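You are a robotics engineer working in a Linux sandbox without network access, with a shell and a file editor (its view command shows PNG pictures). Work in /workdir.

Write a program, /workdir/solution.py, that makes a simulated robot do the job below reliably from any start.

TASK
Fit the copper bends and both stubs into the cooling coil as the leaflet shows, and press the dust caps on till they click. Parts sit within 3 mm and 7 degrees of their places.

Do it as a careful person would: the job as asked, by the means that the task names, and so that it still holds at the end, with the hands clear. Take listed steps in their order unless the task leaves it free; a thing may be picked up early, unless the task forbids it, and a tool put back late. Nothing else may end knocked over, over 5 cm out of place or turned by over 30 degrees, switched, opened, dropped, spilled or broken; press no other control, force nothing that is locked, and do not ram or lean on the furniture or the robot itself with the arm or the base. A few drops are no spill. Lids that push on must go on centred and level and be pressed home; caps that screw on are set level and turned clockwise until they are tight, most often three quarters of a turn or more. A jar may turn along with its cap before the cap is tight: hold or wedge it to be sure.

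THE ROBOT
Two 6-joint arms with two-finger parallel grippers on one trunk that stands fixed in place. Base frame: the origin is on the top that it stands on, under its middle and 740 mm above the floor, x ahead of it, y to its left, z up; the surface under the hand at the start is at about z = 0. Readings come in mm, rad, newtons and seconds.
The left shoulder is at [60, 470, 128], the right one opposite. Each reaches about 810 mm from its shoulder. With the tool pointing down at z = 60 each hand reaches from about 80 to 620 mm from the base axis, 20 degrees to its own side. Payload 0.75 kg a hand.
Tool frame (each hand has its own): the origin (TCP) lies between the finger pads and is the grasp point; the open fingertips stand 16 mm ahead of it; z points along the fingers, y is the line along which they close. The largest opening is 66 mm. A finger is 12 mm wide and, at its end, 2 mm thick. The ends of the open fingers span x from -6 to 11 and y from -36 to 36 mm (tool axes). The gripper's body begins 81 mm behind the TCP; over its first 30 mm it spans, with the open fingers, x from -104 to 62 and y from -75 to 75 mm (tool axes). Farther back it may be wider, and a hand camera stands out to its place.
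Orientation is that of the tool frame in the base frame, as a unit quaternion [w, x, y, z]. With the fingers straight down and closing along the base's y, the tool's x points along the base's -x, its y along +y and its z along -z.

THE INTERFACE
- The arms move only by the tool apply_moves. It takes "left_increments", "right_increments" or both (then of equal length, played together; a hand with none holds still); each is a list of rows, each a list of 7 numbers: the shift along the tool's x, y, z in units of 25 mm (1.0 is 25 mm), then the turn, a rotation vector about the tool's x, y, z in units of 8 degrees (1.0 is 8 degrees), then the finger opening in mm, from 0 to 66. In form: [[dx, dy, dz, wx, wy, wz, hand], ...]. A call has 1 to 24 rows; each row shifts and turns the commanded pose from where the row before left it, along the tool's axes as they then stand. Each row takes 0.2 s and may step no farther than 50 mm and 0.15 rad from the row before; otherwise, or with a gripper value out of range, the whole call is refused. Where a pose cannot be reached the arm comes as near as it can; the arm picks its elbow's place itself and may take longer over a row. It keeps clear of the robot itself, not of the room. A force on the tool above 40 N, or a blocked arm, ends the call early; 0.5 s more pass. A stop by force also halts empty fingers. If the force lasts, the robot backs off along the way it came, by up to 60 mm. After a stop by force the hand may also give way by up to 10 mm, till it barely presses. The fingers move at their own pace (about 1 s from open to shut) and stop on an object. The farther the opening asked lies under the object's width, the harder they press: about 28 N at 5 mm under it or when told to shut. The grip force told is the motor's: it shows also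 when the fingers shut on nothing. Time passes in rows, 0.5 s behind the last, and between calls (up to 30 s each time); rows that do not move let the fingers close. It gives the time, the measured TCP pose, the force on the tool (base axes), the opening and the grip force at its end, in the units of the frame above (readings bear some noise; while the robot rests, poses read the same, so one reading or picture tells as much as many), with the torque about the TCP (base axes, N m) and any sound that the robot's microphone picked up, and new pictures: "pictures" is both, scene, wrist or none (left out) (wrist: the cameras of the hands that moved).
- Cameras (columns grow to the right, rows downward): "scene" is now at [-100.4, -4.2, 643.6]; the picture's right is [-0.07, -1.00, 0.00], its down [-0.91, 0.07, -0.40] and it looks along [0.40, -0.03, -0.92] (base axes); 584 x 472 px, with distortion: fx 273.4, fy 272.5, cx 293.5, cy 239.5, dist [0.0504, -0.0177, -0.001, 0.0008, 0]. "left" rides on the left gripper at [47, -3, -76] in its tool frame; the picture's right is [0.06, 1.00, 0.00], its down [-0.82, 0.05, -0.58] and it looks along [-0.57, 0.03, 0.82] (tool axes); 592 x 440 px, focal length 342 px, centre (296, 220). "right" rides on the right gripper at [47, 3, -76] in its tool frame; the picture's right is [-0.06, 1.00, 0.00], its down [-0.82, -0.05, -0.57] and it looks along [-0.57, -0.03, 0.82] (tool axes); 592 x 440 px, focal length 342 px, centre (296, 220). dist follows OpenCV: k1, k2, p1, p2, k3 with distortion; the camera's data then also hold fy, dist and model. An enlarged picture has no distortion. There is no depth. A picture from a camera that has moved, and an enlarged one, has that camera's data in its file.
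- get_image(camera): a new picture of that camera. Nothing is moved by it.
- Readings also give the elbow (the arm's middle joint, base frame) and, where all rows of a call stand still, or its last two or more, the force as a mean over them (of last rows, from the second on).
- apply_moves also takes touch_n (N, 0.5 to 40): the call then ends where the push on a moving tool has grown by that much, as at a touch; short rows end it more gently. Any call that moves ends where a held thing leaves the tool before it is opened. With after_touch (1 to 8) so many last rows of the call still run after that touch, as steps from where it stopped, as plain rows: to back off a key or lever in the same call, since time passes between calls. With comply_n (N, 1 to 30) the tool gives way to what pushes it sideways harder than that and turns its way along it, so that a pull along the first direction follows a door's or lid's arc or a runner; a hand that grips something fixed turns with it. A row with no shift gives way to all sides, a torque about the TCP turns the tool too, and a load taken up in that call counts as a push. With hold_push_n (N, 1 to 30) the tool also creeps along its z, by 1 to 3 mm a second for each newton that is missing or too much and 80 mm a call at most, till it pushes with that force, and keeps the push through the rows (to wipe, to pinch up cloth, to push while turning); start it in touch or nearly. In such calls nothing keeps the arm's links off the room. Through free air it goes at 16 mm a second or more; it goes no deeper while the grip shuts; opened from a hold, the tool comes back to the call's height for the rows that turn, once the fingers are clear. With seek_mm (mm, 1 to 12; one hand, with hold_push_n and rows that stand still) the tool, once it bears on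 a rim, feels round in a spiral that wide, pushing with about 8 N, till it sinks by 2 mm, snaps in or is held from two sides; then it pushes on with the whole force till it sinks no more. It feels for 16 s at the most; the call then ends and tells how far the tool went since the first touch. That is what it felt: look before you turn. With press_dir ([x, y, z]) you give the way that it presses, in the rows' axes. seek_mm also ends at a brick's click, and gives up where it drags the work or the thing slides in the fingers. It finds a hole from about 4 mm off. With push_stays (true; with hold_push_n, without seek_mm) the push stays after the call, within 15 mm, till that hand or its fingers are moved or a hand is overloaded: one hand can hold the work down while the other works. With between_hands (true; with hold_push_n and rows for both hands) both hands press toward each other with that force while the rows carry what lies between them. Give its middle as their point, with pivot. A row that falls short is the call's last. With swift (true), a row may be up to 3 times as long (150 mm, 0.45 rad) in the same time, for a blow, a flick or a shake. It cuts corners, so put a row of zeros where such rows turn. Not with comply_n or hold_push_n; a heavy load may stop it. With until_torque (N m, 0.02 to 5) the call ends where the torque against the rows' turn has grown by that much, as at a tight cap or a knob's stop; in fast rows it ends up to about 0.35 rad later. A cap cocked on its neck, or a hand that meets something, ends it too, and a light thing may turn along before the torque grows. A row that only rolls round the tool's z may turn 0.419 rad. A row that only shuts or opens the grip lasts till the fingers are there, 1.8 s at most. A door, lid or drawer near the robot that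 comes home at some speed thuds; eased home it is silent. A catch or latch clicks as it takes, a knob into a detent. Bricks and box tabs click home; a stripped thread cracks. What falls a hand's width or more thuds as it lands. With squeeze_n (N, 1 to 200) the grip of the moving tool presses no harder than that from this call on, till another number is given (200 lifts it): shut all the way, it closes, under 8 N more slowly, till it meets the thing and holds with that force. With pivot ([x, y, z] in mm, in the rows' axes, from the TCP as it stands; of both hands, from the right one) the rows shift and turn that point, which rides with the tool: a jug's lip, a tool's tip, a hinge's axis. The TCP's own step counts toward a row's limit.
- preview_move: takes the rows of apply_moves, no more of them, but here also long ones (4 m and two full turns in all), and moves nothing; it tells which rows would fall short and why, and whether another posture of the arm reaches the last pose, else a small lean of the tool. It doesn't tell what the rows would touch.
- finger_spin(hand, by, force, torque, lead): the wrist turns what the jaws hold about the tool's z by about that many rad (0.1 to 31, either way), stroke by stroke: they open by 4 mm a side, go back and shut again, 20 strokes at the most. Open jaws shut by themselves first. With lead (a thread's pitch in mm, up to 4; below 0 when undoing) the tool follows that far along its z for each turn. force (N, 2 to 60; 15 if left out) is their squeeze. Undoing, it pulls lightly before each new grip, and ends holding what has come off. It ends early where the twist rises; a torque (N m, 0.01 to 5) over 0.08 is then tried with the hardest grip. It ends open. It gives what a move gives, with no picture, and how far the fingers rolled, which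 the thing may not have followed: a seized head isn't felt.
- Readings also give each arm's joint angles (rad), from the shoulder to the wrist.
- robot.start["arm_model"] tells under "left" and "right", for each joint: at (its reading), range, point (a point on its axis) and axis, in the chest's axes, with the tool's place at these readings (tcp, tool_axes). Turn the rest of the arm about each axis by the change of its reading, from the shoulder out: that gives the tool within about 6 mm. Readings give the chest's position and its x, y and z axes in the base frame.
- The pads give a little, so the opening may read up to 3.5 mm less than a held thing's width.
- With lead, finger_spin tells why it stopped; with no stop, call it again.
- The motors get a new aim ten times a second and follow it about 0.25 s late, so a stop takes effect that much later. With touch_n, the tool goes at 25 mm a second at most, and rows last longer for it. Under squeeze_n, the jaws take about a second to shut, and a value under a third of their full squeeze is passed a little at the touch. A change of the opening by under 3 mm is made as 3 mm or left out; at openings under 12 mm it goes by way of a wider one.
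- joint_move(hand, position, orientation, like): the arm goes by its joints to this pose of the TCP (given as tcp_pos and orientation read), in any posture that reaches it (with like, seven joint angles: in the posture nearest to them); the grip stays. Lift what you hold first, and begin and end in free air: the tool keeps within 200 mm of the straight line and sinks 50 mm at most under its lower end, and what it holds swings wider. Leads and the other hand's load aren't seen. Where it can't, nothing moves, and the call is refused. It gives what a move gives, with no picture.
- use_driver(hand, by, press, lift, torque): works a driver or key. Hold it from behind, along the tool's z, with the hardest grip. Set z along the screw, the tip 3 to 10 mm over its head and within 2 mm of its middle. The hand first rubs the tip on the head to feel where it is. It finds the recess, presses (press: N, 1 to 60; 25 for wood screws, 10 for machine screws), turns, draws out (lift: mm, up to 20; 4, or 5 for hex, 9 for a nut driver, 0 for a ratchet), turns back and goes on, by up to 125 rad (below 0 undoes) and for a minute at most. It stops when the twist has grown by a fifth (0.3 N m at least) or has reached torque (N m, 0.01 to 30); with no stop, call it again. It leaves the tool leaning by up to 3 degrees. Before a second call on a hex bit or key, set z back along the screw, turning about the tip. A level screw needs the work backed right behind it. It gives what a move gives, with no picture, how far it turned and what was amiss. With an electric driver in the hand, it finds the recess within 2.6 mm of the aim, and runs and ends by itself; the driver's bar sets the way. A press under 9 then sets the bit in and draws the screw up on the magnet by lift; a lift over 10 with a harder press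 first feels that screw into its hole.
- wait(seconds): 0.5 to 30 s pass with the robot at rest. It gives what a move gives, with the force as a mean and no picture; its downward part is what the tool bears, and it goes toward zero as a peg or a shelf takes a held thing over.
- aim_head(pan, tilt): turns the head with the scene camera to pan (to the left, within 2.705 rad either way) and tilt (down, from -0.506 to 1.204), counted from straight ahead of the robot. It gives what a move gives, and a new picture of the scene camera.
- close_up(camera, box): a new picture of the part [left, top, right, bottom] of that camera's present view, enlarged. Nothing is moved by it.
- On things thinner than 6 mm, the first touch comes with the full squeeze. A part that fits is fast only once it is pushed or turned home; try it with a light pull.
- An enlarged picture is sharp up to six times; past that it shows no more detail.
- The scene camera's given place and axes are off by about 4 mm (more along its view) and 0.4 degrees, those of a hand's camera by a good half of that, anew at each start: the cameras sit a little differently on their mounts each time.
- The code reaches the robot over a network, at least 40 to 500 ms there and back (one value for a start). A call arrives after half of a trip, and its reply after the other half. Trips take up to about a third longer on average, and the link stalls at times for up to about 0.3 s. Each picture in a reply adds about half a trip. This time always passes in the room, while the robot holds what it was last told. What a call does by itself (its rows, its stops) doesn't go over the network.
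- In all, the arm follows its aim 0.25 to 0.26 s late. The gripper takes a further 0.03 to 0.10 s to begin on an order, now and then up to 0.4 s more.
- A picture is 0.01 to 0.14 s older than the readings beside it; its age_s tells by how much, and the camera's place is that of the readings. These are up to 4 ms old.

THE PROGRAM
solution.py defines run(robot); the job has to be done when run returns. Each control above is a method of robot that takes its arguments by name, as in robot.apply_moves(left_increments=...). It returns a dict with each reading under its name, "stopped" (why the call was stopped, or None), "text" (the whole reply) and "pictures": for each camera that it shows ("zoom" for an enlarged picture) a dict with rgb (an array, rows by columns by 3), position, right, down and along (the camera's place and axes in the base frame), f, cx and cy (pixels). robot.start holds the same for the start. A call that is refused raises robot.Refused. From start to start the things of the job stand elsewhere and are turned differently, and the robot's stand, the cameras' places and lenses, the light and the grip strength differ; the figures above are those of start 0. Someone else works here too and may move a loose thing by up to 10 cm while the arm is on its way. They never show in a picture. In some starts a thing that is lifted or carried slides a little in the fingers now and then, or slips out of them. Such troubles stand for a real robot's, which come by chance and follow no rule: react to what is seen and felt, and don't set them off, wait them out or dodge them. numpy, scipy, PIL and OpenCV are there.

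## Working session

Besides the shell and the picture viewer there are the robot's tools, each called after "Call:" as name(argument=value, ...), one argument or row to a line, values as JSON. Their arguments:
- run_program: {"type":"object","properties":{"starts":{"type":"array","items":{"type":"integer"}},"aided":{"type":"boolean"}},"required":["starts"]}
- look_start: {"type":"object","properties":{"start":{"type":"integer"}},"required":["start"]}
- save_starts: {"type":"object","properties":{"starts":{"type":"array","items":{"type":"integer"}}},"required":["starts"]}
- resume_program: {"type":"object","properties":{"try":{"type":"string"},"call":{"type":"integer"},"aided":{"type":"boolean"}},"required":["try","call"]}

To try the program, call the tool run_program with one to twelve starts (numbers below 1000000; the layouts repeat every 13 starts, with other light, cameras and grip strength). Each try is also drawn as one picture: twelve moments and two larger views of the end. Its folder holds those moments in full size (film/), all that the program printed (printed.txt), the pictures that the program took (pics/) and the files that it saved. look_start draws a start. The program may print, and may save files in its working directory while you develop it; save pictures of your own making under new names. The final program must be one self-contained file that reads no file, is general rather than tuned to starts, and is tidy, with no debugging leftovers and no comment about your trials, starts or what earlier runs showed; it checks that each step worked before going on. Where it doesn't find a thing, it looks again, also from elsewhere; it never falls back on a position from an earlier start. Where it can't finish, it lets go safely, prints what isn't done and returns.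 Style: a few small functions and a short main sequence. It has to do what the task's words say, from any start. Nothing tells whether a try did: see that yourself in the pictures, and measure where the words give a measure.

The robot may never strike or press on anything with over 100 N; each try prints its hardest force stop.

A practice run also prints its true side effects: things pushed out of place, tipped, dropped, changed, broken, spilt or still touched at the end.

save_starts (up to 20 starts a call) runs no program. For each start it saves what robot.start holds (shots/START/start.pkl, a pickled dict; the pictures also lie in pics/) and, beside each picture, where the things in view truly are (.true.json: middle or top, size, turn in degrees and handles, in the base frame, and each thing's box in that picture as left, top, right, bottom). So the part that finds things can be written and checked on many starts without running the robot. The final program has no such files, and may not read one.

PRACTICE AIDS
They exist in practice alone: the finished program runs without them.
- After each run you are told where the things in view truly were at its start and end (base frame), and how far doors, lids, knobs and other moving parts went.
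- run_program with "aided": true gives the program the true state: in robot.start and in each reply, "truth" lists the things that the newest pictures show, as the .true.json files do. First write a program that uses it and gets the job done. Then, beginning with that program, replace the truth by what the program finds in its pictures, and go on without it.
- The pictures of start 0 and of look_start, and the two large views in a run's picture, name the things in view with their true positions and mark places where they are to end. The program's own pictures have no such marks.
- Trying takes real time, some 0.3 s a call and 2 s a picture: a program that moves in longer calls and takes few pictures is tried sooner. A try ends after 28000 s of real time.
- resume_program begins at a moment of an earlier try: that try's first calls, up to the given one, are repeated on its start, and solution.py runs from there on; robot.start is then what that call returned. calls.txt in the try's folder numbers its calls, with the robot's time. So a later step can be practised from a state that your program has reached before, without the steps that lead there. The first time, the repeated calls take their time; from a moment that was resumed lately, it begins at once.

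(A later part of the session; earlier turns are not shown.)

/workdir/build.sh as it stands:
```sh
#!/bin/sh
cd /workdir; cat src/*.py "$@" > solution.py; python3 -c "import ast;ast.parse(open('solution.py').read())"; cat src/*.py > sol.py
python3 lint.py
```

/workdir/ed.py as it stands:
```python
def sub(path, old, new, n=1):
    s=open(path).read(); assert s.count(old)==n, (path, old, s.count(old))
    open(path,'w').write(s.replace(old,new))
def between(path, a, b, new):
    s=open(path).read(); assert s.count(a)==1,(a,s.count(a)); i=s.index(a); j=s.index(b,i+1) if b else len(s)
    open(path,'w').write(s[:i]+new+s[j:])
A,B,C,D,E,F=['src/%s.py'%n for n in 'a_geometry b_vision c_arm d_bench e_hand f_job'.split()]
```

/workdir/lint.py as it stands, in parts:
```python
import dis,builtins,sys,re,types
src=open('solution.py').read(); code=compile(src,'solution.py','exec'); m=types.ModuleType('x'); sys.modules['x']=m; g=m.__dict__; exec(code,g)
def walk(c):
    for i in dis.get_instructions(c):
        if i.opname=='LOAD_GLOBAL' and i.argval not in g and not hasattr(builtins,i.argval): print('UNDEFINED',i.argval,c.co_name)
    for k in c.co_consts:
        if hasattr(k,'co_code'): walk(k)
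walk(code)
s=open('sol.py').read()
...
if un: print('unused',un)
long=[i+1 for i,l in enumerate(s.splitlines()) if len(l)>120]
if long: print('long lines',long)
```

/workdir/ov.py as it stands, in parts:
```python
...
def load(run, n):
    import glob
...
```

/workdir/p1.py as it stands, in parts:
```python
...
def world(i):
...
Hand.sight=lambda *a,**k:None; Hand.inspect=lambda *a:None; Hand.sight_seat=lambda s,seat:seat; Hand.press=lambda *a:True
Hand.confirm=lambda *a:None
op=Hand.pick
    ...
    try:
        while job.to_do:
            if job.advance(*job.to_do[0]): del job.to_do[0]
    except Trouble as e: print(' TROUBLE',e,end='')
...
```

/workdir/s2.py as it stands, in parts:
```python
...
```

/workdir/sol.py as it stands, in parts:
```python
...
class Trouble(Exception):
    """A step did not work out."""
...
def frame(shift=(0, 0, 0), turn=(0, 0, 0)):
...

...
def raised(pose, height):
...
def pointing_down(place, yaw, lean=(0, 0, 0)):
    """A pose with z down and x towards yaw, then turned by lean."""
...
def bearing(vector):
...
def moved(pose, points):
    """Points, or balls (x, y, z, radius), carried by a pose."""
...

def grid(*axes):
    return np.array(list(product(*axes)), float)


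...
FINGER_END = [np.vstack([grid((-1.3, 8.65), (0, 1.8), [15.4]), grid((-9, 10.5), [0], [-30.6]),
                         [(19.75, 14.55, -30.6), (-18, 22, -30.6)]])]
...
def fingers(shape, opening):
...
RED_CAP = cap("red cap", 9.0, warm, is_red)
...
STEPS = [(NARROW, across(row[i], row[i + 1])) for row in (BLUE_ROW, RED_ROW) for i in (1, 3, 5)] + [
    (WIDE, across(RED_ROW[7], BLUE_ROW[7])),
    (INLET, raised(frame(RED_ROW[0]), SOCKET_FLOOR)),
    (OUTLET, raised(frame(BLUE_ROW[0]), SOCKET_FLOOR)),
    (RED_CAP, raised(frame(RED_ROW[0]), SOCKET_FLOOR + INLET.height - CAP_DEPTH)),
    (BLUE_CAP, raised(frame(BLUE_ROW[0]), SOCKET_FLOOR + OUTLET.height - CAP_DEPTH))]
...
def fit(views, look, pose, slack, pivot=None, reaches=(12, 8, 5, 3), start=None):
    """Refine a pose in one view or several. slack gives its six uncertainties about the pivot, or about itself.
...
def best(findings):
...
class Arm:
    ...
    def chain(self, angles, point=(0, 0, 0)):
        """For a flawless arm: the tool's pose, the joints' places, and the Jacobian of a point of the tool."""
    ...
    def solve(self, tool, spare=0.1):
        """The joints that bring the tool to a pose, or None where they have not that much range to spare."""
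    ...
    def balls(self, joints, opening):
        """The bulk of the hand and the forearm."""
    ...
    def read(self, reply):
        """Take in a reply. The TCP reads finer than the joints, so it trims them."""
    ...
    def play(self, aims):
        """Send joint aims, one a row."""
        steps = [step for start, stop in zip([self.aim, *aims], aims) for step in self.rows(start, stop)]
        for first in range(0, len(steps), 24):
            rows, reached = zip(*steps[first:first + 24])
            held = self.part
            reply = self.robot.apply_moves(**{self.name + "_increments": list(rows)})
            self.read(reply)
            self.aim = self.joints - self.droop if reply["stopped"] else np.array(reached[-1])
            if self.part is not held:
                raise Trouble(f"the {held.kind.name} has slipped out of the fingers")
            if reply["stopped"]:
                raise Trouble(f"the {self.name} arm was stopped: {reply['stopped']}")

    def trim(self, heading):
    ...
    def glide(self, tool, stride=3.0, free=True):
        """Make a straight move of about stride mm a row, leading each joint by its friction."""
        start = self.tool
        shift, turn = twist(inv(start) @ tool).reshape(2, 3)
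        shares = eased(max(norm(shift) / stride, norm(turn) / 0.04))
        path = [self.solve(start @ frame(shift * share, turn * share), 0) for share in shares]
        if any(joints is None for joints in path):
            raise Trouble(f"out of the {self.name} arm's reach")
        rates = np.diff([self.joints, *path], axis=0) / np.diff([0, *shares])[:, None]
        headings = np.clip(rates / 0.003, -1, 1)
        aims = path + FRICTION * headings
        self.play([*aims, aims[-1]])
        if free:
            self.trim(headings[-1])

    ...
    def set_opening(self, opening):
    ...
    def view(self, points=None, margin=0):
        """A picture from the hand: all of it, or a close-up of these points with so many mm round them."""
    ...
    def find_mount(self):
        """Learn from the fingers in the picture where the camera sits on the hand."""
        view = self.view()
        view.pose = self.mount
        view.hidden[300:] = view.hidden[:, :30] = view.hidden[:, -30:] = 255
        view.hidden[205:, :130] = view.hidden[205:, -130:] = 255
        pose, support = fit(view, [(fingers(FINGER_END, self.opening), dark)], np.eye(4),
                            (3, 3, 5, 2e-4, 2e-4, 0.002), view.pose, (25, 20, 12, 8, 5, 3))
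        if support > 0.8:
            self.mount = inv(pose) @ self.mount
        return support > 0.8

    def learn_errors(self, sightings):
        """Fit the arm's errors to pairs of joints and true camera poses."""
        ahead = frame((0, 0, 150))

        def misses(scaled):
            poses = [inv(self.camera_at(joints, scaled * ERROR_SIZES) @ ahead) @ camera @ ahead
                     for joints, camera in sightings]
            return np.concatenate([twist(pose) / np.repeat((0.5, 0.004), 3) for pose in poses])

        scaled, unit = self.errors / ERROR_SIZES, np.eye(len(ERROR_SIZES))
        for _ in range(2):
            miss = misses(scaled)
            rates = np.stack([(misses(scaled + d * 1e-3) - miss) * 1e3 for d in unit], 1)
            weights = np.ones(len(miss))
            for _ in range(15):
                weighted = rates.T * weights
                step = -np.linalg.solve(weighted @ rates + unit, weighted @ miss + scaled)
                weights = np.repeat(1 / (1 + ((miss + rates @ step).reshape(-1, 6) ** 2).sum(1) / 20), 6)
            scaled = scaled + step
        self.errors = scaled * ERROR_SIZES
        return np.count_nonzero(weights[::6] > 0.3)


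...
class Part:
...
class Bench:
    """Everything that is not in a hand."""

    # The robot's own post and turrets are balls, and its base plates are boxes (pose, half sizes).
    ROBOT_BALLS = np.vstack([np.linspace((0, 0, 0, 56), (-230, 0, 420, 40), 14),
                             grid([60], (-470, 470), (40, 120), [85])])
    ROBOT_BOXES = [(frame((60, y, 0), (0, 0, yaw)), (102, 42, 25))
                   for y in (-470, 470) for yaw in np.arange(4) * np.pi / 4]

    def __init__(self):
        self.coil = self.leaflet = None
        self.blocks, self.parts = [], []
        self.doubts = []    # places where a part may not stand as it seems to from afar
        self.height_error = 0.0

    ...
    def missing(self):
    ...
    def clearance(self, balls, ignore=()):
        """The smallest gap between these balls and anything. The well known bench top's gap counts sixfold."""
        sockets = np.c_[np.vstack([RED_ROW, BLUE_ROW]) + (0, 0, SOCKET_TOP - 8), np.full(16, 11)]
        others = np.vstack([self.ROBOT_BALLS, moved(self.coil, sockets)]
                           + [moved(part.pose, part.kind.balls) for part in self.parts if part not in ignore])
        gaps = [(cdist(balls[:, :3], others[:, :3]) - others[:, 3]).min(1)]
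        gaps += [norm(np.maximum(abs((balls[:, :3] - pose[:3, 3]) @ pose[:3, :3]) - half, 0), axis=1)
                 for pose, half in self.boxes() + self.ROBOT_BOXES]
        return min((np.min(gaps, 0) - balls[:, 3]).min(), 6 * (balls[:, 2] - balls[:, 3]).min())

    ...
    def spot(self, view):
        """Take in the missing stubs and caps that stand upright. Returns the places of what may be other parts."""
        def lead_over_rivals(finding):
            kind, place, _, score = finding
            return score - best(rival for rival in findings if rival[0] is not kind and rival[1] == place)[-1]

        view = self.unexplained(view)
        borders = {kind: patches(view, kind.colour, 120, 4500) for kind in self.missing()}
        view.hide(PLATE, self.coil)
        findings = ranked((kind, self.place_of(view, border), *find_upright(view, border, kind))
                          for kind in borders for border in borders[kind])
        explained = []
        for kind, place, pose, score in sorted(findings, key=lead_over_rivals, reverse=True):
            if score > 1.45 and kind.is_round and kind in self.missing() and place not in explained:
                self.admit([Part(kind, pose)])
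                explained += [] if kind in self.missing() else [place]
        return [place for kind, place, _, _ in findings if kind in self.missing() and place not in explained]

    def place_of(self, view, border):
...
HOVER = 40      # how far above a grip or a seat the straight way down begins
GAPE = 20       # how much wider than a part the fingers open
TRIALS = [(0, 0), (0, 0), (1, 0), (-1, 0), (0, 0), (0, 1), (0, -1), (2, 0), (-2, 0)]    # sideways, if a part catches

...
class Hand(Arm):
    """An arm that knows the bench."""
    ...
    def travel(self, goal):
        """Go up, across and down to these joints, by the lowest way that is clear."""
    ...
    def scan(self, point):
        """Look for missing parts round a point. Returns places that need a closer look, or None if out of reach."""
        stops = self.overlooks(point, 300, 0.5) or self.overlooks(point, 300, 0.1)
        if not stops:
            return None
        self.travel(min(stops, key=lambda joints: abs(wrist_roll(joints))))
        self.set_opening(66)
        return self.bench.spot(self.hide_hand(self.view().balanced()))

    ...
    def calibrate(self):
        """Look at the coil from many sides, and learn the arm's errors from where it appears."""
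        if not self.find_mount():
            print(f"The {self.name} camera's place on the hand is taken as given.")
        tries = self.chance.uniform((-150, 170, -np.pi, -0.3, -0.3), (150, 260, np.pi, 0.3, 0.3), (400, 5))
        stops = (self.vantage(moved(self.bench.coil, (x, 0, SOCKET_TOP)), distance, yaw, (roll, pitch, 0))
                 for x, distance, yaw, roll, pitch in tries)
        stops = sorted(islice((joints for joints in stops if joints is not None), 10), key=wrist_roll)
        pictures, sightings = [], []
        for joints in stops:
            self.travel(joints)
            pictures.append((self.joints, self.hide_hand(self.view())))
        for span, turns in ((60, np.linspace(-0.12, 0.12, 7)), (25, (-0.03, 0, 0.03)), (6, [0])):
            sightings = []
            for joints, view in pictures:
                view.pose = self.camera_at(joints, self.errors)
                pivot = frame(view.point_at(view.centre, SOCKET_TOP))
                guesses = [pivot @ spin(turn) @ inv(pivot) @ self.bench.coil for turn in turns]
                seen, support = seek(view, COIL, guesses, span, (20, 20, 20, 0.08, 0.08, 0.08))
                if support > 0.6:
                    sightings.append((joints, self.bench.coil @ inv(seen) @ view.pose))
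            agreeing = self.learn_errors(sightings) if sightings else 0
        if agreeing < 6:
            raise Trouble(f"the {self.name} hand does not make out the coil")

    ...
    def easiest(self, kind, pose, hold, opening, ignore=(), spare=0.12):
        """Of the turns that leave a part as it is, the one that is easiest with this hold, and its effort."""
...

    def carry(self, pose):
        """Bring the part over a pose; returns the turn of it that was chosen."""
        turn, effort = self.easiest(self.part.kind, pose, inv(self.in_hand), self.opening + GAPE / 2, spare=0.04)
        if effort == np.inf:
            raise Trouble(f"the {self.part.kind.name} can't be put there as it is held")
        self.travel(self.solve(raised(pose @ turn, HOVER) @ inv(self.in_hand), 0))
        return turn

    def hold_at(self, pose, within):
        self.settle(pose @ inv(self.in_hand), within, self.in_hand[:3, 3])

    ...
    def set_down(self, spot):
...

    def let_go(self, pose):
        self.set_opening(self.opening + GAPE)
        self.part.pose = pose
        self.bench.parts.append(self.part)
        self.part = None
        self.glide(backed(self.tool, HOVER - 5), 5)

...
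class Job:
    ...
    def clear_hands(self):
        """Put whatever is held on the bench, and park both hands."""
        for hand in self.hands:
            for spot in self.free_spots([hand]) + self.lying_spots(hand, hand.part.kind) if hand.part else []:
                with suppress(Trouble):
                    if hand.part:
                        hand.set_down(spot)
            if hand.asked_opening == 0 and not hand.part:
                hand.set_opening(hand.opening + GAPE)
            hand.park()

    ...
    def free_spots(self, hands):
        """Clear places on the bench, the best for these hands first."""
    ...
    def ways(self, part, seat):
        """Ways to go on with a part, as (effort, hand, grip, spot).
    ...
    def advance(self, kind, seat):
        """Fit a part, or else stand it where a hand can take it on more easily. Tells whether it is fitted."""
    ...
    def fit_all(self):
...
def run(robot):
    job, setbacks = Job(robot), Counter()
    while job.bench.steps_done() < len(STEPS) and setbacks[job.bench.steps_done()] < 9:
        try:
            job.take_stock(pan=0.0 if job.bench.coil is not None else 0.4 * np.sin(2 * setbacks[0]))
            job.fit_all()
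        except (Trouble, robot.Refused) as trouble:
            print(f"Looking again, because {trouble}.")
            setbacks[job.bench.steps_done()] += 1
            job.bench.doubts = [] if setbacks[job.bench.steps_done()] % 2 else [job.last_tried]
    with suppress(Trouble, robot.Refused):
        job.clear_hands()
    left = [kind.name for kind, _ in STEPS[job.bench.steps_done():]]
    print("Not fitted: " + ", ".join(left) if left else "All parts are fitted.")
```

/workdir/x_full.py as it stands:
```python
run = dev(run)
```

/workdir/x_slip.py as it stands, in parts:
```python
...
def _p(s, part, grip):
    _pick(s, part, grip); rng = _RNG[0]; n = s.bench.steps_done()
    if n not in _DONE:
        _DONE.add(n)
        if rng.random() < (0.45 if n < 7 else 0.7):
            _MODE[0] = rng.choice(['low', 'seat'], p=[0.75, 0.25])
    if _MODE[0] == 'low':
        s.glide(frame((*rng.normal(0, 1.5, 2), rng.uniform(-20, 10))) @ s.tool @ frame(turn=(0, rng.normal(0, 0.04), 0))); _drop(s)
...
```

```bash
cd /workdir && python3 - <<'EOF'
import pickle
C,S=pickle.load(open('runs/021_start56/calls.pkl','rb'))
t=0
for i,(n,k,r) in enumerate(C[:112]):
    if 'out of reach' in r['text']: print(i+1,len(k['left_increments']),'rows',round(r['clock']-t,1),'s',r['left hand out of reach, approached as far as the arm can'][:7],end=' | ')
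    t=r.get('clock',t)
from ed import *
sub(C,'''            self.aim = self.joints - self.droop if reply["stopped"] else np.array(reached[-1])
''','''            stop = "out of reach" if "out of reach" in reply["text"] else reply["stopped"]
            self.aim = self.joints - self.droop if stop else np.array(reached[-1])
''')
sub(C,'''            if reply["stopped"]:
                raise Trouble(f"the {self.name} arm was stopped: {reply['stopped']}")
''','''            if stop:
                raise Trouble(f"the {self.name} arm was stopped: {stop}")
''')
sub(C,'''raise Trouble(f"out of the {self.name} arm's reach")''','''raise Trouble(f"the way leads out of the {self.name} arm's reach")''')
between(C,"        pose, support = fit(view, [(fingers(FINGER_END","\n    def learn_errors",'''        look, slack = [(fingers(FINGER_END, self.opening), dark)], (3, 3, 5, 2e-4, 2e-4, 0.002)
        pose, support = best(fit(view, look, np.eye(4), slack, view.pose, (25, 20, 12, 8, 5, 3), frame(ahead))
                             for ahead in np.outer((0, 5, -5), view.pose[:3, 2]))
        if support > 0.85:
            self.mount = inv(pose) @ self.mount
        return support > 0.85
''')
sub(C,'"""Learn from the fingers in the picture where the camera sits on the hand."""','"""Learn from the fingers in the picture where the camera sits on the hand. Tells whether that worked."""')
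sub(E,'''        if not self.find_mount():
            print(f"The {self.name} camera's place on the hand is taken as given.")
''','''        knows_mount = self.find_mount()
''')
sub(E,'''            self.travel(joints)
            pictures.append(''','''            self.travel(joints)
            knows_mount = knows_mount or self.find_mount()
            pictures.append(''')
sub(D,'''    # The robot's own post and turrets are balls, and its base plates are boxes (pose, half sizes).
''','''    # The robot's own post, trunk and turrets are balls, and its base plates are boxes (pose, half sizes).
''')
sub(D,'''(-230, 0, 420, 40), 14),
''','''(-230, 0, 420, 40), 14),
                             np.linspace((5, 0, 60, 35), (-60, 0, 330, 10), 12),
''')
sub(D,'''        return [place for kind, place, _, _ in findings if kind in self.missing() and place not in explained]
''','''        places = [place for kind, place, _, _ in findings if kind in self.missing() and place not in explained]
        return [place for place in places if distances([place], self.ROBOT_BALLS)[0] > 10]
''')
sub(D,"gaps = [(cdist(balls[:, :3], others[:, :3]) - others[:, 3]).min(1)]","gaps = [distances(balls[:, :3], others)]")
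sub(A,'''def grid(*axes):''','''def distances(points, balls):
    """How far each point is from the nearest ball."""
    return (cdist(points, balls[:, :3]) - balls[:, 3]).min(1)


def grid(*axes):''')
between(E,"    def carry(self, pose):","    def hold_at",'''    def turn_for(self, pose):
        """The easiest turn in which the part, as it is held, can be let go at a pose; or None."""
        hold, opening = inv(self.in_hand), self.opening + GAPE / 2
        turn, effort = self.easiest(self.part.kind, raised(pose, 3), hold, opening, spare=0.04)
        return turn if effort < np.inf else None

    def carry(self, pose):
        """Bring the part over a pose; returns the turn of it that was chosen."""
        turn = self.turn_for(pose)
        if turn is None:
            raise Trouble(f"the {self.part.kind.name} can't be put there as it is held")
        self.travel(self.solve(raised(pose @ turn, HOVER) @ inv(self.in_hand), -0.1))
        return turn

''')
sub(E,'''    def let_go(self, pose):''','''    def put_away(self, spots):
        """Stand the part on one of these spots; failing that, put it down there with the fingers upright."""
        reach = max(17, *moved(self.in_hand, np.vstack(self.part.kind.shape))[:, 2])
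        tools = [pointing_down(moved(spot, (0, 0, reach)), bearing(self.shoulder - spot[:3, 3])) for spot in spots]
        poses = spots + [tool @ self.in_hand for tool in tools]
        self.set_down(next((pose for pose in poses if self.turn_for(pose) is not None), poses[0]))

    def let_go(self, pose):''')
between(F,"            for spot in self.free_spots([hand]) + self.lying_spots","                hand.set_opening(hand.opening + GAPE)",'''            if hand.part:
                hand.put_away(self.free_spots([hand]))
            elif hand.asked_opening == 0:
''')
EOF
./build.sh
python3 - <<'EOF'
import re
s=open('/workdir/p1.py').read()
s=s.replace("Hand.confirm=lambda *a:None","Hand.press_home=lambda s,p:setattr(p,'fitted',True); Hand.lower=lambda *a:True")
s=s.replace("""        while job.to_do:
            if job.advance(*job.to_do[0]): del job.to_do[0]""","        job.fit_all()")
s=re.sub(r"    P=\[s.chain.*?,t\n","",s,flags=re.S)
open('/workdir/p1.py','w').write(s)
EOF
python3 p1.py | cut -c1-260
```

```text
80 19 rows 2.0 s row 4 ( | 83 15 rows 3.3 s row 2 ( | 86 13 rows 3.0 s row 8 ( | 89 8 rows 1.3 s row 1 ( | 93 21 rows 2.3 s row 8 ( | 94 24 rows 2.8 s row 10  | 107 24 rows 4.5 s row 13  | 108 17 rows 0.9 s row 1 ( | 109 24 rows 1.3 s row 2 ( | 110 24 rows 0.9 s row 1 ( | 0 l:nar/-12 l:nar/-12 r:nar/0 l:nar/-12 l:nar/-12 r:nar/0 r:wid/-12 r:inl/-25 r:out/-25 r:red/0>260,-60 l:red/-12 r:blu/-25 30s sim 418s
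1 r:nar/-12 r:nar/-12 l:nar/-12 r:nar/-12 r:nar/-12 l:nar/-12 l:wid/-12 l:inl/-12>80,-120 r:inl/-12 r:out/-25 r:red/-25 l:blu/-12>380,0 r:blu/-12 41s sim 469s
2 l:nar/-12 l:nar/-12 r:nar/-12 l:nar/-12 l:nar/-12 r:nar/-12 r:wid/-12 l:inl/-12 r:out/-12>80,120 l:out/-12 r:red/-12>360,0 l:red/-12 r:blu/-12>360,0 l:blu/-12 44s sim 521s
3 l:nar/-12 l:nar/-12 r:nar/-12 l:nar/-12 l:nar/-12 r:nar/-12 r:wid/-12 l:inl/-25 l:out/-12 r:red/-12>360,0 l:red/-12 r:blu/-12>360,0 l:blu/-12 44s sim 467s
4 l:nar/-12 l:nar/-12 r:nar/-12 l:nar/-12 l:nar/-12 r:nar/-12 r:wid/-12 r:inl/-12>80,-120 l:inl/-12 l:out/-25 r:red/-12>80,-120 l:red/-12 l:blu/-25 46s sim 488s
5 l:nar/-12 l:nar/-12 r:nar/-12 l:nar/-12 l:nar/-12 r:nar/-12 r:wid/-12 r:inl/-12>120,80 l:inl/-12 l:out/-12 l:red/-25 r:blu/-12>120,-60 l:blu/-12 56s sim 469s
6 l:nar/-12 l:nar/-12 r:nar/-12 l:nar/-12 l:nar/-12 r:nar/-12 r:wid/-12 r:inl/-12>120,-60 l:inl/-12 l:out/-25 r:red/-12>80,-100 l:red/-12 r:blu/-12>80,-100 l:blu/-12 37s sim 530s
7 l:nar/-12 l:nar/-12 r:nar/-12 l:nar/-25 l:nar/-12 r:nar/-12 r:wid/-12 l:inl/-12 r:out/-12>80,-120 l:out/-12 r:red/-12>360,0 l:red/-12 r:blu/-12>360,0 l:blu/-12 50s sim 531s
8 l:nar/-12 l:nar/-12 r:nar/-12 l:nar/-12 l:nar/-12 r:nar/-12 r:wid/-12 r:inl/-12>80,120 l:inl/-12 l:out/-12 l:red/-12 r:blu/-12>360,0 l:blu/-12 28s sim 469s
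9 l:nar/-12 l:nar/-12 r:nar/-12 l:nar/-12 l:nar/-12 r:nar/-12 r:wid/-12 l:inl/-25 r:out/-12>100,-120 l:out/-12 r:red/-25>100,120 l:red/-12 r:blu/-12>120,-60 l:blu/-12 40s sim 541s
10 l:nar/-12 l:nar/-12 r:nar/-12 l:nar/-40>60,180 l:nar/-12 l:nar/-12 r:nar/-12 r:wid/-12 l:inl/-25 r:out/-12>80,-120 l:out/-12 r:red/-25>360,0 l:red/-12 r:blu/-12>360,0 l:blu/-12 45s sim 590s
11 l:nar/-12 l:nar/-12 r:nar/-12 l:nar/-12 l:nar/-12 r:nar/-12 r:wid/-12 l:inl/-25 l:out/-12 r:red/-12>360,0 l:red/-12 r:blu/-12>360,0 l:blu/-12 46s sim 483s
12 l:nar/-12 l:nar/-12 r:nar/-12 l:nar/-12 l:nar/-12 r:nar/-12 r:wid/-12 r:inl/-12>320,0 l:inl/-12 r:out/-12>320,0 l:out/-12 r:red/-12>320,0 l:red/-12 r:blu/-25>320,60 l:blu/-12 61s sim 570s
```

```bash
cd /workdir && python3 - <<'EOF'
from ed import *
sub(E,"raised(pose, 3), hold, opening, spare=0.04)","raised(pose, SHORT), hold, opening, spare=0.04)")
sub(E,"raised(pose @ turn, HOVER) @ inv(self.in_hand), -0.1))","raised(pose @ turn, SHORT + HOVER) @ inv(self.in_hand), 0))")
sub(E,"TRIALS = [","SHORT = 3       # how far above its place a part may have to be let go\nTRIALS = [")
EOF
./build.sh
cat > p4.py <<'EOF'
from p1 import *
import sys
rng=np.random.default_rng(int(sys.argv[1]))
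for i in range(int(sys.argv[1]),13,2):
    job=world(i); b=job.bench; caps=[p for p in b.parts if p.kind.is_cap]
    b.parts=caps+[Part(k,b.coil@s,True) for k,s in STEPS[:9]]
    red=next(p for p in caps if p.kind is RED_CAP); p0=red.pose; bad=[]; n=0; worst=0
    while n<10:
        a=rng.uniform(0,6.28); red.pose=frame(rng.uniform(60,100)*np.array([np.cos(a),np.sin(a),0]))@p0
        gap=b.clearance(np.array([(*red.pose[:2,3],30,0)]),[red]); gap=min(gap,b.clearance(np.array([(*red.pose[:2,3],10,0)]),[red]))-9
        if gap<8: continue
        n+=1; e=min(w[0] for w in job.ways(red,b.coil@STEPS[9][1]))
        if e==np.inf: bad.append((*red.pose[:2,3].round().astype(int).tolist(),int(gap)))
        else: worst=max(worst,e)
    print(i,p0[:2,3],'worst %.0f'%worst,'bad',bad,flush=True)
EOF
(timeout 560 python3 p4.py 0 > tmp/p4a.txt & timeout 560 python3 p4.py 1 > tmp/p4b.txt; wait); cat tmp/p4a.txt tmp/p4b.txt
```

```text
0 [ 211. -410.] worst 9 bad []
2 [389. -74.] worst 8 bad []
4 [ 488. -190.] worst 16 bad []
6 [ 512. -133.] worst 8 bad []
1 [337.  -4.] worst 9 bad []
3 [ 118. -207.] worst 6 bad []
5 [157.  -4.] worst 8 bad []
```

```bash
cd /workdir && export OMP_NUM_THREADS=1 OPENBLAS_NUM_THREADS=1; (timeout 500 python3 p4.py 7 > tmp/p4a.txt & timeout 500 python3 p4.py 8 > tmp/p4b.txt; wait); cat tmp/p4a.txt tmp/p4b.txt; ./build.sh dev.py x_full.py
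```

```text
7 [  70. -286.] worst 8 bad []
9 [ 556. -116.] worst 9 bad [(546, -21, 17)]
11 [ 331. -111.] worst 9 bad []
8 [359. -41.] worst 8 bad []
10 [ 512. -135.] worst 9 bad []
12 [   1. -253.] worst 5 bad []
```

Call:
run_program(
  starts=[56,61,62],
  aided=true,
)

```text
start 56: the program ran to its end; ended at 1047 s after 579 calls; force stops 0; side effects: none; picture: runs/023_start56/film.png
truly, at the start (base frame, mm): narrow coil bend middle [224.0, 385.0, 35.0], turned -110.0 degrees; narrow coil bend middle [267.0, 370.0, 35.0], turned -110.0 degrees; narrow coil bend middle [310.0, 354.0, 35.0], turned -110.0 degrees; narrow coil bend middle [354.0, 339.0, 35.0], turned -110.0 degrees; narrow coil bend middle [192.0, -246.0, 35.0], turned -74.0 degrees; narrow coil bend middle [236.0, -234.0, 35.0], turned -74.0 degrees; wide coil bend middle [280.0, -221.0, 37.0], turned -74.0 degrees; inlet stub middle [366.0, -236.0, 36.0], turned -20.0 degrees; wide outlet stub middle [386.0, -57.0, 31.0], turned 71.0 degrees; red dust cap middle [488.0, -190.0, 9.0], turned 129.0 degrees; blue dust cap middle [322.0, -42.0, 9.0], turned 168.0 degrees; finned cooling coil middle [223.0, 74.0, 62.0], turned -90.0 degrees; drilled kitting block middle [258.0, -228.0, 10.0], turned 16.0 degrees; leaflet middle [537.0, 101.0, 133.0], turned -97.0 degrees; drilled kitting block middle [289.0, 362.0, 10.0], turned -20.0 degrees
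truly, at the end (base frame, mm): narrow coil bend middle [201.0, 159.0, 139.0], turned -90.0 degrees; narrow coil bend middle [245.0, 140.0, 139.0], turned -90.0 degrees; narrow coil bend middle [201.0, 84.0, 139.0], turned -90.0 degrees; narrow coil bend middle [245.0, 64.0, 139.0], turned -90.0 degrees; narrow coil bend middle [245.0, -11.0, 139.0], turned -90.0 degrees; narrow coil bend middle [201.0, 8.0, 139.0], turned -90.0 degrees; wide coil bend middle [223.0, -59.0, 141.0], turned 157.0 degrees; inlet stub middle [201.0, 217.0, 148.0], turned 14.0 degrees; wide outlet stub middle [245.0, 197.0, 143.0], turned -30.0 degrees; red dust cap middle [201.0, 217.0, 181.0], turned -172.0 degrees; blue dust cap middle [245.0, 197.0, 171.0], turned -106.0 degrees; drilled kitting block middle [289.0, 362.0, 10.0], turned -19.0 degrees; drilled kitting block middle [257.0, -229.0, 10.0], turned 16.0 degrees
All parts are fitted.

start 61: the program ran to its end; ended at 1011 s after 615 calls; force stops 0; side effects: none; picture: runs/023_start61/film.png
truly, at the start (base frame, mm): narrow coil bend middle [251.0, 346.0, 35.0], turned -63.0 degrees; narrow coil bend middle [293.0, 366.0, 35.0], turned -63.0 degrees; narrow coil bend middle [334.0, 387.0, 35.0], turned -63.0 degrees; narrow coil bend middle [375.0, 408.0, 35.0], turned -63.0 degrees; narrow coil bend middle [280.0, -180.0, 35.0], turned -88.0 degrees; narrow coil bend middle [326.0, -178.0, 35.0], turned -88.0 degrees; wide coil bend middle [372.0, -177.0, 37.0], turned -88.0 degrees; inlet stub middle [100.0, -147.0, 36.0], turned 137.0 degrees; wide outlet stub middle [174.0, -216.0, 31.0], turned 62.0 degrees; red dust cap middle [556.0, -116.0, 9.0], turned 68.0 degrees; blue dust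 cap middle [235.0, -294.0, 9.0], turned -17.0 degrees; finned cooling coil middle [273.0, 74.0, 62.0], turned -90.0 degrees; drilled kitting block middle [349.0, -178.0, 10.0], turned 2.0 degrees; leaflet middle [599.0, 153.0, 133.0], turned -94.0 degrees; drilled kitting block middle [313.0, 377.0, 10.0], turned 27.0 degrees
truly, at the end (base frame, mm): narrow coil bend middle [295.0, 64.0, 139.0], turned -90.0 degrees; narrow coil bend middle [251.0, 84.0, 139.0], turned -90.0 degrees; narrow coil bend middle [295.0, 140.0, 139.0], turned -90.0 degrees; narrow coil bend middle [251.0, 159.0, 139.0], turned -90.0 degrees; narrow coil bend middle [295.0, -11.0, 139.0], turned -91.0 degrees; narrow coil bend middle [251.0, 7.0, 139.0], turned -90.0 degrees; wide coil bend middle [273.0, -59.0, 141.0], turned 157.0 degrees; inlet stub middle [251.0, 216.0, 148.0], turned 134.0 degrees; wide outlet stub middle [295.0, 198.0, 143.0], turned 135.0 degrees; red dust cap middle [251.0, 216.0, 181.0], turned 145.0 degrees; blue dust cap middle [295.0, 198.0, 171.0], turned 45.0 degrees; drilled kitting block middle [311.0, 377.0, 10.0], turned 27.0 degrees; drilled kitting block middle [347.0, -179.0, 10.0], turned 2.0 degrees
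All parts are fitted.

start 62: the program ran to its end; ended at 1208 s after 692 calls; force stops 0; side effects: none; picture: runs/023_start62/film.png
truly, at the start (base frame, mm): narrow coil bend middle [207.0, 412.0, 35.0], turned -115.0 degrees; narrow coil bend middle [249.0, 393.0, 35.0], turned -115.0 degrees; narrow coil bend middle [291.0, 374.0, 35.0], turned -115.0 degrees; narrow coil bend middle [333.0, 354.0, 35.0], turned -115.0 degrees; narrow coil bend middle [186.0, -185.0, 35.0], turned -111.0 degrees; narrow coil bend middle [229.0, -201.0, 35.0], turned -111.0 degrees; wide coil bend middle [272.0, -217.0, 37.0], turned -111.0 degrees; inlet stub middle [-5.0, -129.0, 36.0], turned -158.0 degrees; wide outlet stub middle [386.0, -134.0, 31.0], turned 100.0 degrees; red dust cap middle [512.0, -135.0, 9.0], turned 143.0 degrees; blue dust cap middle [441.0, -278.0, 9.0], turned 109.0 degrees; finned cooling coil middle [223.0, 74.0, 62.0], turned -90.0 degrees; drilled kitting block middle [250.0, -209.0, 10.0], turned -21.0 degrees; leaflet middle [576.0, 137.0, 133.0], turned -97.0 degrees; drilled kitting block middle [270.0, 383.0, 10.0], turned -25.0 degrees
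truly, at the end (base frame, mm): narrow coil bend middle [201.0, 159.0, 139.0], turned -90.0 degrees; narrow coil bend middle [245.0, 140.0, 139.0], turned 90.0 degrees; narrow coil bend middle [201.0, 84.0, 139.0], turned 90.0 degrees; narrow coil bend middle [245.0, 64.0, 139.0], turned 90.0 degrees; narrow coil bend middle [201.0, 8.0, 139.0], turned -90.0 degrees; narrow coil bend middle [245.0, -12.0, 139.0], turned -90.0 degrees; wide coil bend middle [223.0, -59.0, 141.0], turned 156.0 degrees; inlet stub middle [201.0, 216.0, 148.0], turned 75.0 degrees; wide outlet stub middle [245.0, 198.0, 143.0], turned 119.0 degrees; red dust cap middle [201.0, 216.0, 181.0], turned -60.0 degrees; blue dust cap middle [245.0, 198.0, 171.0], turned -170.0 degrees; drilled kitting block middle [270.0, 383.0, 10.0], turned -25.0 degrees; drilled kitting block middle [250.0, -210.0, 10.0], turned -20.0 degrees
All parts are fitted.
```

```bash
cd /workdir && python3 sm.py 023 | cut -c1-520
```

```text
023_start56 ight 0.86@408 pect 0.80@424 coil 0.81@330 tted 0.87@499 | 523 snap; 574 snap | All parts are fitted.
023_start61 ight 0.89@353 pect 0.85@366 coil 0.84@126 tted 0.89@604 | 526 snap; 610 snap | All parts are fitted.
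023_start62 ight 0.86@485 pect 0.82@565 coil 0.79@566 tted 0.84@592 | 311 slid[-2.5, -0.2, -0.7, 0.1, 1.3, -0.1]; 330 stuck; 566 coil[-0.7, 0.1, 2.2]; 574 stuck; 600 snap; 687 snap | All parts are fitted.
```

```bash
cd /workdir
rm -rf tmp/src_023; cp -r src tmp/src_023; sed -i "s/p=\[0.75, 0.25\]/p=[1.0, 0.0]/; s/(0.45 if n < 7 else 0.7)/(0.3 if n < 7 else 0.8)/" x_slip.py; ./build.sh dev.py x_slip.py
```

```text
(no output)
```

Call:
run_program(
  starts=[40,43,46,47],
  aided=true,
)

```text
start 40: the program ran to its end; ended at 4384 s after 1917 calls; force stops 0; side effects: none; picture: runs/024_start40/film.png
truly, at the start (base frame, mm): narrow coil bend middle [118.0, -246.0, 35.0], turned 114.0 degrees; narrow coil bend middle [76.0, -265.0, 35.0], turned 114.0 degrees; narrow coil bend middle [34.0, -284.0, 35.0], turned 114.0 degrees; narrow coil bend middle [-8.0, -302.0, 35.0], turned 114.0 degrees; narrow coil bend middle [175.0, 257.0, 35.0], turned 86.0 degrees; narrow coil bend middle [129.0, 260.0, 35.0], turned 86.0 degrees; wide coil bend middle [83.0, 264.0, 37.0], turned 86.0 degrees; inlet stub middle [304.0, 310.0, 36.0], turned -166.0 degrees; wide outlet stub middle [110.0, 158.0, 31.0], turned 101.0 degrees; red dust cap middle [337.0, -4.0, 9.0], turned 114.0 degrees; blue dust cap middle [220.0, 396.0, 9.0], turned -59.0 degrees; drilled kitting block middle [106.0, 262.0, 10.0], turned 176.0 degrees; drilled kitting block middle [55.0, -274.0, 10.0], turned -156.0 degrees
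truly, at the end (base frame, mm): narrow coil bend middle [205.0, 62.0, 139.0], turned 89.0 degrees; narrow coil bend middle [205.0, -91.0, 139.0], turned 90.0 degrees; narrow coil bend middle [36.0, -293.0, 46.0], turned 114.0 degrees; narrow coil bend middle [249.0, -110.0, 139.0], turned 90.0 degrees; narrow coil bend middle [249.0, -34.0, 139.0], turned -89.0 degrees; narrow coil bend middle [205.0, -15.0, 139.0], turned 90.0 degrees; wide coil bend middle [83.0, 264.0, 37.0], turned 86.0 degrees; inlet stub middle [304.0, 310.0, 36.0], turned -166.0 degrees; wide outlet stub middle [110.0, 158.0, 31.0], turned 101.0 degrees; blue dust cap middle [220.0, 396.0, 9.0], turned -59.0 degrees; drilled kitting block middle [106.0, 262.0, 10.0], turned 176.0 degrees; drilled kitting block middle [55.0, -278.0, 10.0], turned -156.0 degrees
Looking again, because the narrow bend has slipped out of the fingers.
Looking again, because the narrow bend has slipped out of the fingers.
Looking again, because the narrow bend has slipped out of the fingers.
Looking again, because the narrow bend is askew in the fingers.
Looking again, because no narrow bend is found within reach.
Looking again, because no narrow bend is found within reach.
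Looking again, because no narrow bend is found within reach.
Looking again, because no narrow bend is found within reach.
Looking again, because no narrow bend is found within reach.
Looking again, because no narrow bend is found within reach.
Looking again, because no narrow bend is found within reach.
Looking again, because no narrow bend is found within reach.
Looking again, because no narrow bend is found within reach.
Not fitted: narrow bend, wide bend, inlet stub, outlet stub, red cap, blue cap

start 43: the program ran to its end; ended at 981 s after 570 calls; force stops 0; side effects: none; picture: runs/024_start43/film.png
truly, at the start (base frame, mm): narrow coil bend middle [224.0, 385.0, 35.0], turned -110.0 degrees; narrow coil bend middle [267.0, 370.0, 35.0], turned -110.0 degrees; narrow coil bend middle [310.0, 354.0, 35.0], turned -110.0 degrees; narrow coil bend middle [354.0, 339.0, 35.0], turned -110.0 degrees; narrow coil bend middle [192.0, -246.0, 35.0], turned -74.0 degrees; narrow coil bend middle [236.0, -234.0, 35.0], turned -74.0 degrees; wide coil bend middle [280.0, -221.0, 37.0], turned -74.0 degrees; inlet stub middle [366.0, -236.0, 36.0], turned -20.0 degrees; wide outlet stub middle [386.0, -57.0, 31.0], turned 71.0 degrees; red dust cap middle [488.0, -190.0, 9.0], turned 129.0 degrees; blue dust cap middle [322.0, -42.0, 9.0], turned 168.0 degrees; finned cooling coil middle [223.0, 74.0, 62.0], turned -90.0 degrees; leaflet middle [537.0, 101.0, 133.0], turned -97.0 degrees; drilled kitting block middle [258.0, -228.0, 10.0], turned 16.0 degrees; drilled kitting block middle [289.0, 362.0, 10.0], turned -20.0 degrees
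truly, at the end (base frame, mm): narrow coil bend middle [201.0, 159.0, 139.0], turned -90.0 degrees; narrow coil bend middle [245.0, 140.0, 139.0], turned -90.0 degrees; narrow coil bend middle [201.0, 83.0, 139.0], turned -90.0 degrees; narrow coil bend middle [245.0, 64.0, 139.0], turned -90.0 degrees; narrow coil bend middle [245.0, -11.0, 139.0], turned -90.0 degrees; narrow coil bend middle [201.0, 7.0, 139.0], turned -90.0 degrees; wide coil bend middle [180.0, -160.0, 6.0], turned 99.0 degrees; inlet stub middle [366.0, -236.0, 36.0], turned -20.0 degrees; wide outlet stub middle [386.0, -57.0, 31.0], turned 71.0 degrees; red dust cap middle [488.0, -190.0, 9.0], turned 129.0 degrees; blue dust cap middle [322.0, -42.0, 9.0], turned 168.0 degrees; drilled kitting block middle [289.0, 362.0, 10.0], turned -20.0 degrees; drilled kitting block middle [257.0, -230.0, 10.0], turned 16.0 degrees
Looking again, because the wide bend has slipped out of the fingers.
Looking again, because no wide bend is found within reach.
Looking again, because no wide bend is found within reach.
Looking again, because no wide bend is found within reach.
Looking again, because no wide bend is found within reach.
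Looking again, because no wide bend is found within reach.
Looking again, because no wide bend is found within reach.
Looking again, because no wide bend is found within reach.
Looking again, because no wide bend is found within reach.
Not fitted: wide bend, inlet stub, outlet stub, red cap, blue cap

start 46: the program ran to its end; ended at 1645 s after 912 calls; force stops 0; side effects: none; picture: runs/024_start46/film.png
truly, at the start (base frame, mm): narrow coil bend middle [153.0, 348.0, 35.0], turned -91.0 degrees; narrow coil bend middle [199.0, 346.0, 35.0], turned -91.0 degrees; narrow coil bend middle [245.0, 345.0, 35.0], turned -91.0 degrees; narrow coil bend middle [291.0, 344.0, 35.0], turned -91.0 degrees; narrow coil bend middle [194.0, -191.0, 35.0], turned -90.0 degrees; narrow coil bend middle [240.0, -191.0, 35.0], turned -90.0 degrees; wide coil bend middle [286.0, -191.0, 37.0], turned -90.0 degrees; inlet stub middle [400.0, 127.0, 36.0], turned -66.0 degrees; wide outlet stub middle [346.0, -106.0, 31.0], turned 98.0 degrees; red dust cap middle [70.0, -286.0, 9.0], turned -69.0 degrees; blue dust cap middle [144.0, -229.0, 9.0], turned 167.0 degrees; finned cooling coil middle [223.0, 74.0, 62.0], turned -90.0 degrees; drilled kitting block middle [263.0, -191.0, 10.0], turned 0.0 degrees; leaflet middle [559.0, 30.0, 133.0], turned -81.0 degrees; drilled kitting block middle [222.0, 346.0, 10.0], turned -1.0 degrees
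truly, at the end (base frame, mm): narrow coil bend middle [201.0, 159.0, 139.0], turned 90.0 degrees; narrow coil bend middle [245.0, 140.0, 139.0], turned -90.0 degrees; narrow coil bend middle [201.0, 83.0, 139.0], turned -90.0 degrees; narrow coil bend middle [245.0, 64.0, 139.0], turned -90.0 degrees; narrow coil bend middle [201.0, 7.0, 139.0], turned -90.0 degrees; narrow coil bend middle [245.0, -11.0, 139.0], turned -90.0 degrees; wide coil bend middle [223.0, -59.0, 141.0], turned 157.0 degrees; inlet stub middle [201.0, 217.0, 148.0], turned -166.0 degrees; wide outlet stub middle [245.0, 197.0, 143.0], turned 106.0 degrees; red dust cap middle [201.0, 217.0, 181.0], turned -10.0 degrees; blue dust cap middle [245.0, 197.0, 171.0], turned -33.0 degrees; drilled kitting block middle [223.0, 346.0, 10.0], turned -2.0 degrees; drilled kitting block middle [262.0, -195.0, 10.0], turned 1.0 degrees
Looking again, because the narrow bend has slipped out of the fingers.
Looking again, because the narrow bend is not as it was seen.
Looking again, because the narrow bend is askew in the fingers.
Looking again, because the inlet stub has slipped out of the fingers.
Looking again, because the outlet stub has slipped out of the fingers.
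All parts are fitted.

start 47: the program ran to its end; ended at 1763 s after 906 calls; force stops 0; side effects: none; picture: runs/024_start47/film.png
truly, at the start (base frame, mm): narrow coil bend middle [271.0, 360.0, 35.0], turned -85.0 degrees; narrow coil bend middle [317.0, 364.0, 35.0], turned -85.0 degrees; narrow coil bend middle [363.0, 368.0, 35.0], turned -85.0 degrees; narrow coil bend middle [408.0, 373.0, 35.0], turned -85.0 degrees; narrow coil bend middle [165.0, -216.0, 35.0], turned -85.0 degrees; narrow coil bend middle [211.0, -212.0, 35.0], turned -85.0 degrees; wide coil bend middle [257.0, -208.0, 37.0], turned -85.0 degrees; inlet stub middle [322.0, -109.0, 36.0], turned -92.0 degrees; wide outlet stub middle [74.0, -72.0, 31.0], turned 37.0 degrees; red dust cap middle [359.0, -41.0, 9.0], turned 109.0 degrees; blue dust cap middle [228.0, -301.0, 9.0], turned 13.0 degrees; finned cooling coil middle [223.0, 74.0, 62.0], turned -90.0 degrees; drilled kitting block middle [234.0, -210.0, 10.0], turned 5.0 degrees; leaflet middle [563.0, 14.0, 133.0], turned -102.0 degrees; drilled kitting block middle [340.0, 366.0, 10.0], turned 5.0 degrees
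truly, at the end (base frame, mm): narrow coil bend middle [245.0, 65.0, 139.0], turned -90.0 degrees; narrow coil bend middle [201.0, 83.0, 139.0], turned -90.0 degrees; narrow coil bend middle [245.0, 141.0, 139.0], turned -90.0 degrees; narrow coil bend middle [201.0, 159.0, 139.0], turned -90.0 degrees; narrow coil bend middle [245.0, -12.0, 139.0], turned -90.0 degrees; narrow coil bend middle [201.0, 8.0, 139.0], turned -90.0 degrees; wide coil bend middle [223.0, -59.0, 141.0], turned 157.0 degrees; inlet stub middle [201.0, 216.0, 148.0], turned 120.0 degrees; wide outlet stub middle [245.0, 197.0, 143.0], turned -173.0 degrees; red dust cap middle [201.0, 216.0, 181.0], turned -134.0 degrees; blue dust cap middle [245.0, 197.0, 171.0], turned 61.0 degrees; drilled kitting block middle [341.0, 367.0, 10.0], turned 6.0 degrees; drilled kitting block middle [233.0, -211.0, 10.0], turned 5.0 degrees
Looking again, because the narrow bend has slipped out of the fingers.
Looking again, because the narrow bend has slipped out of the fingers.
Looking again, because the inlet stub has slipped out of the fingers.
Looking again, because the outlet stub has slipped out of the fingers.
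Looking again, because the red cap has slipped out of the fingers.
Looking again, because the red cap is not as it was seen.
Looking again, because the red cap is not as it was seen.
Looking again, because the red cap is not as it was seen.
Looking again, because the blue cap has slipped out of the fingers.
All parts are fitted.
```

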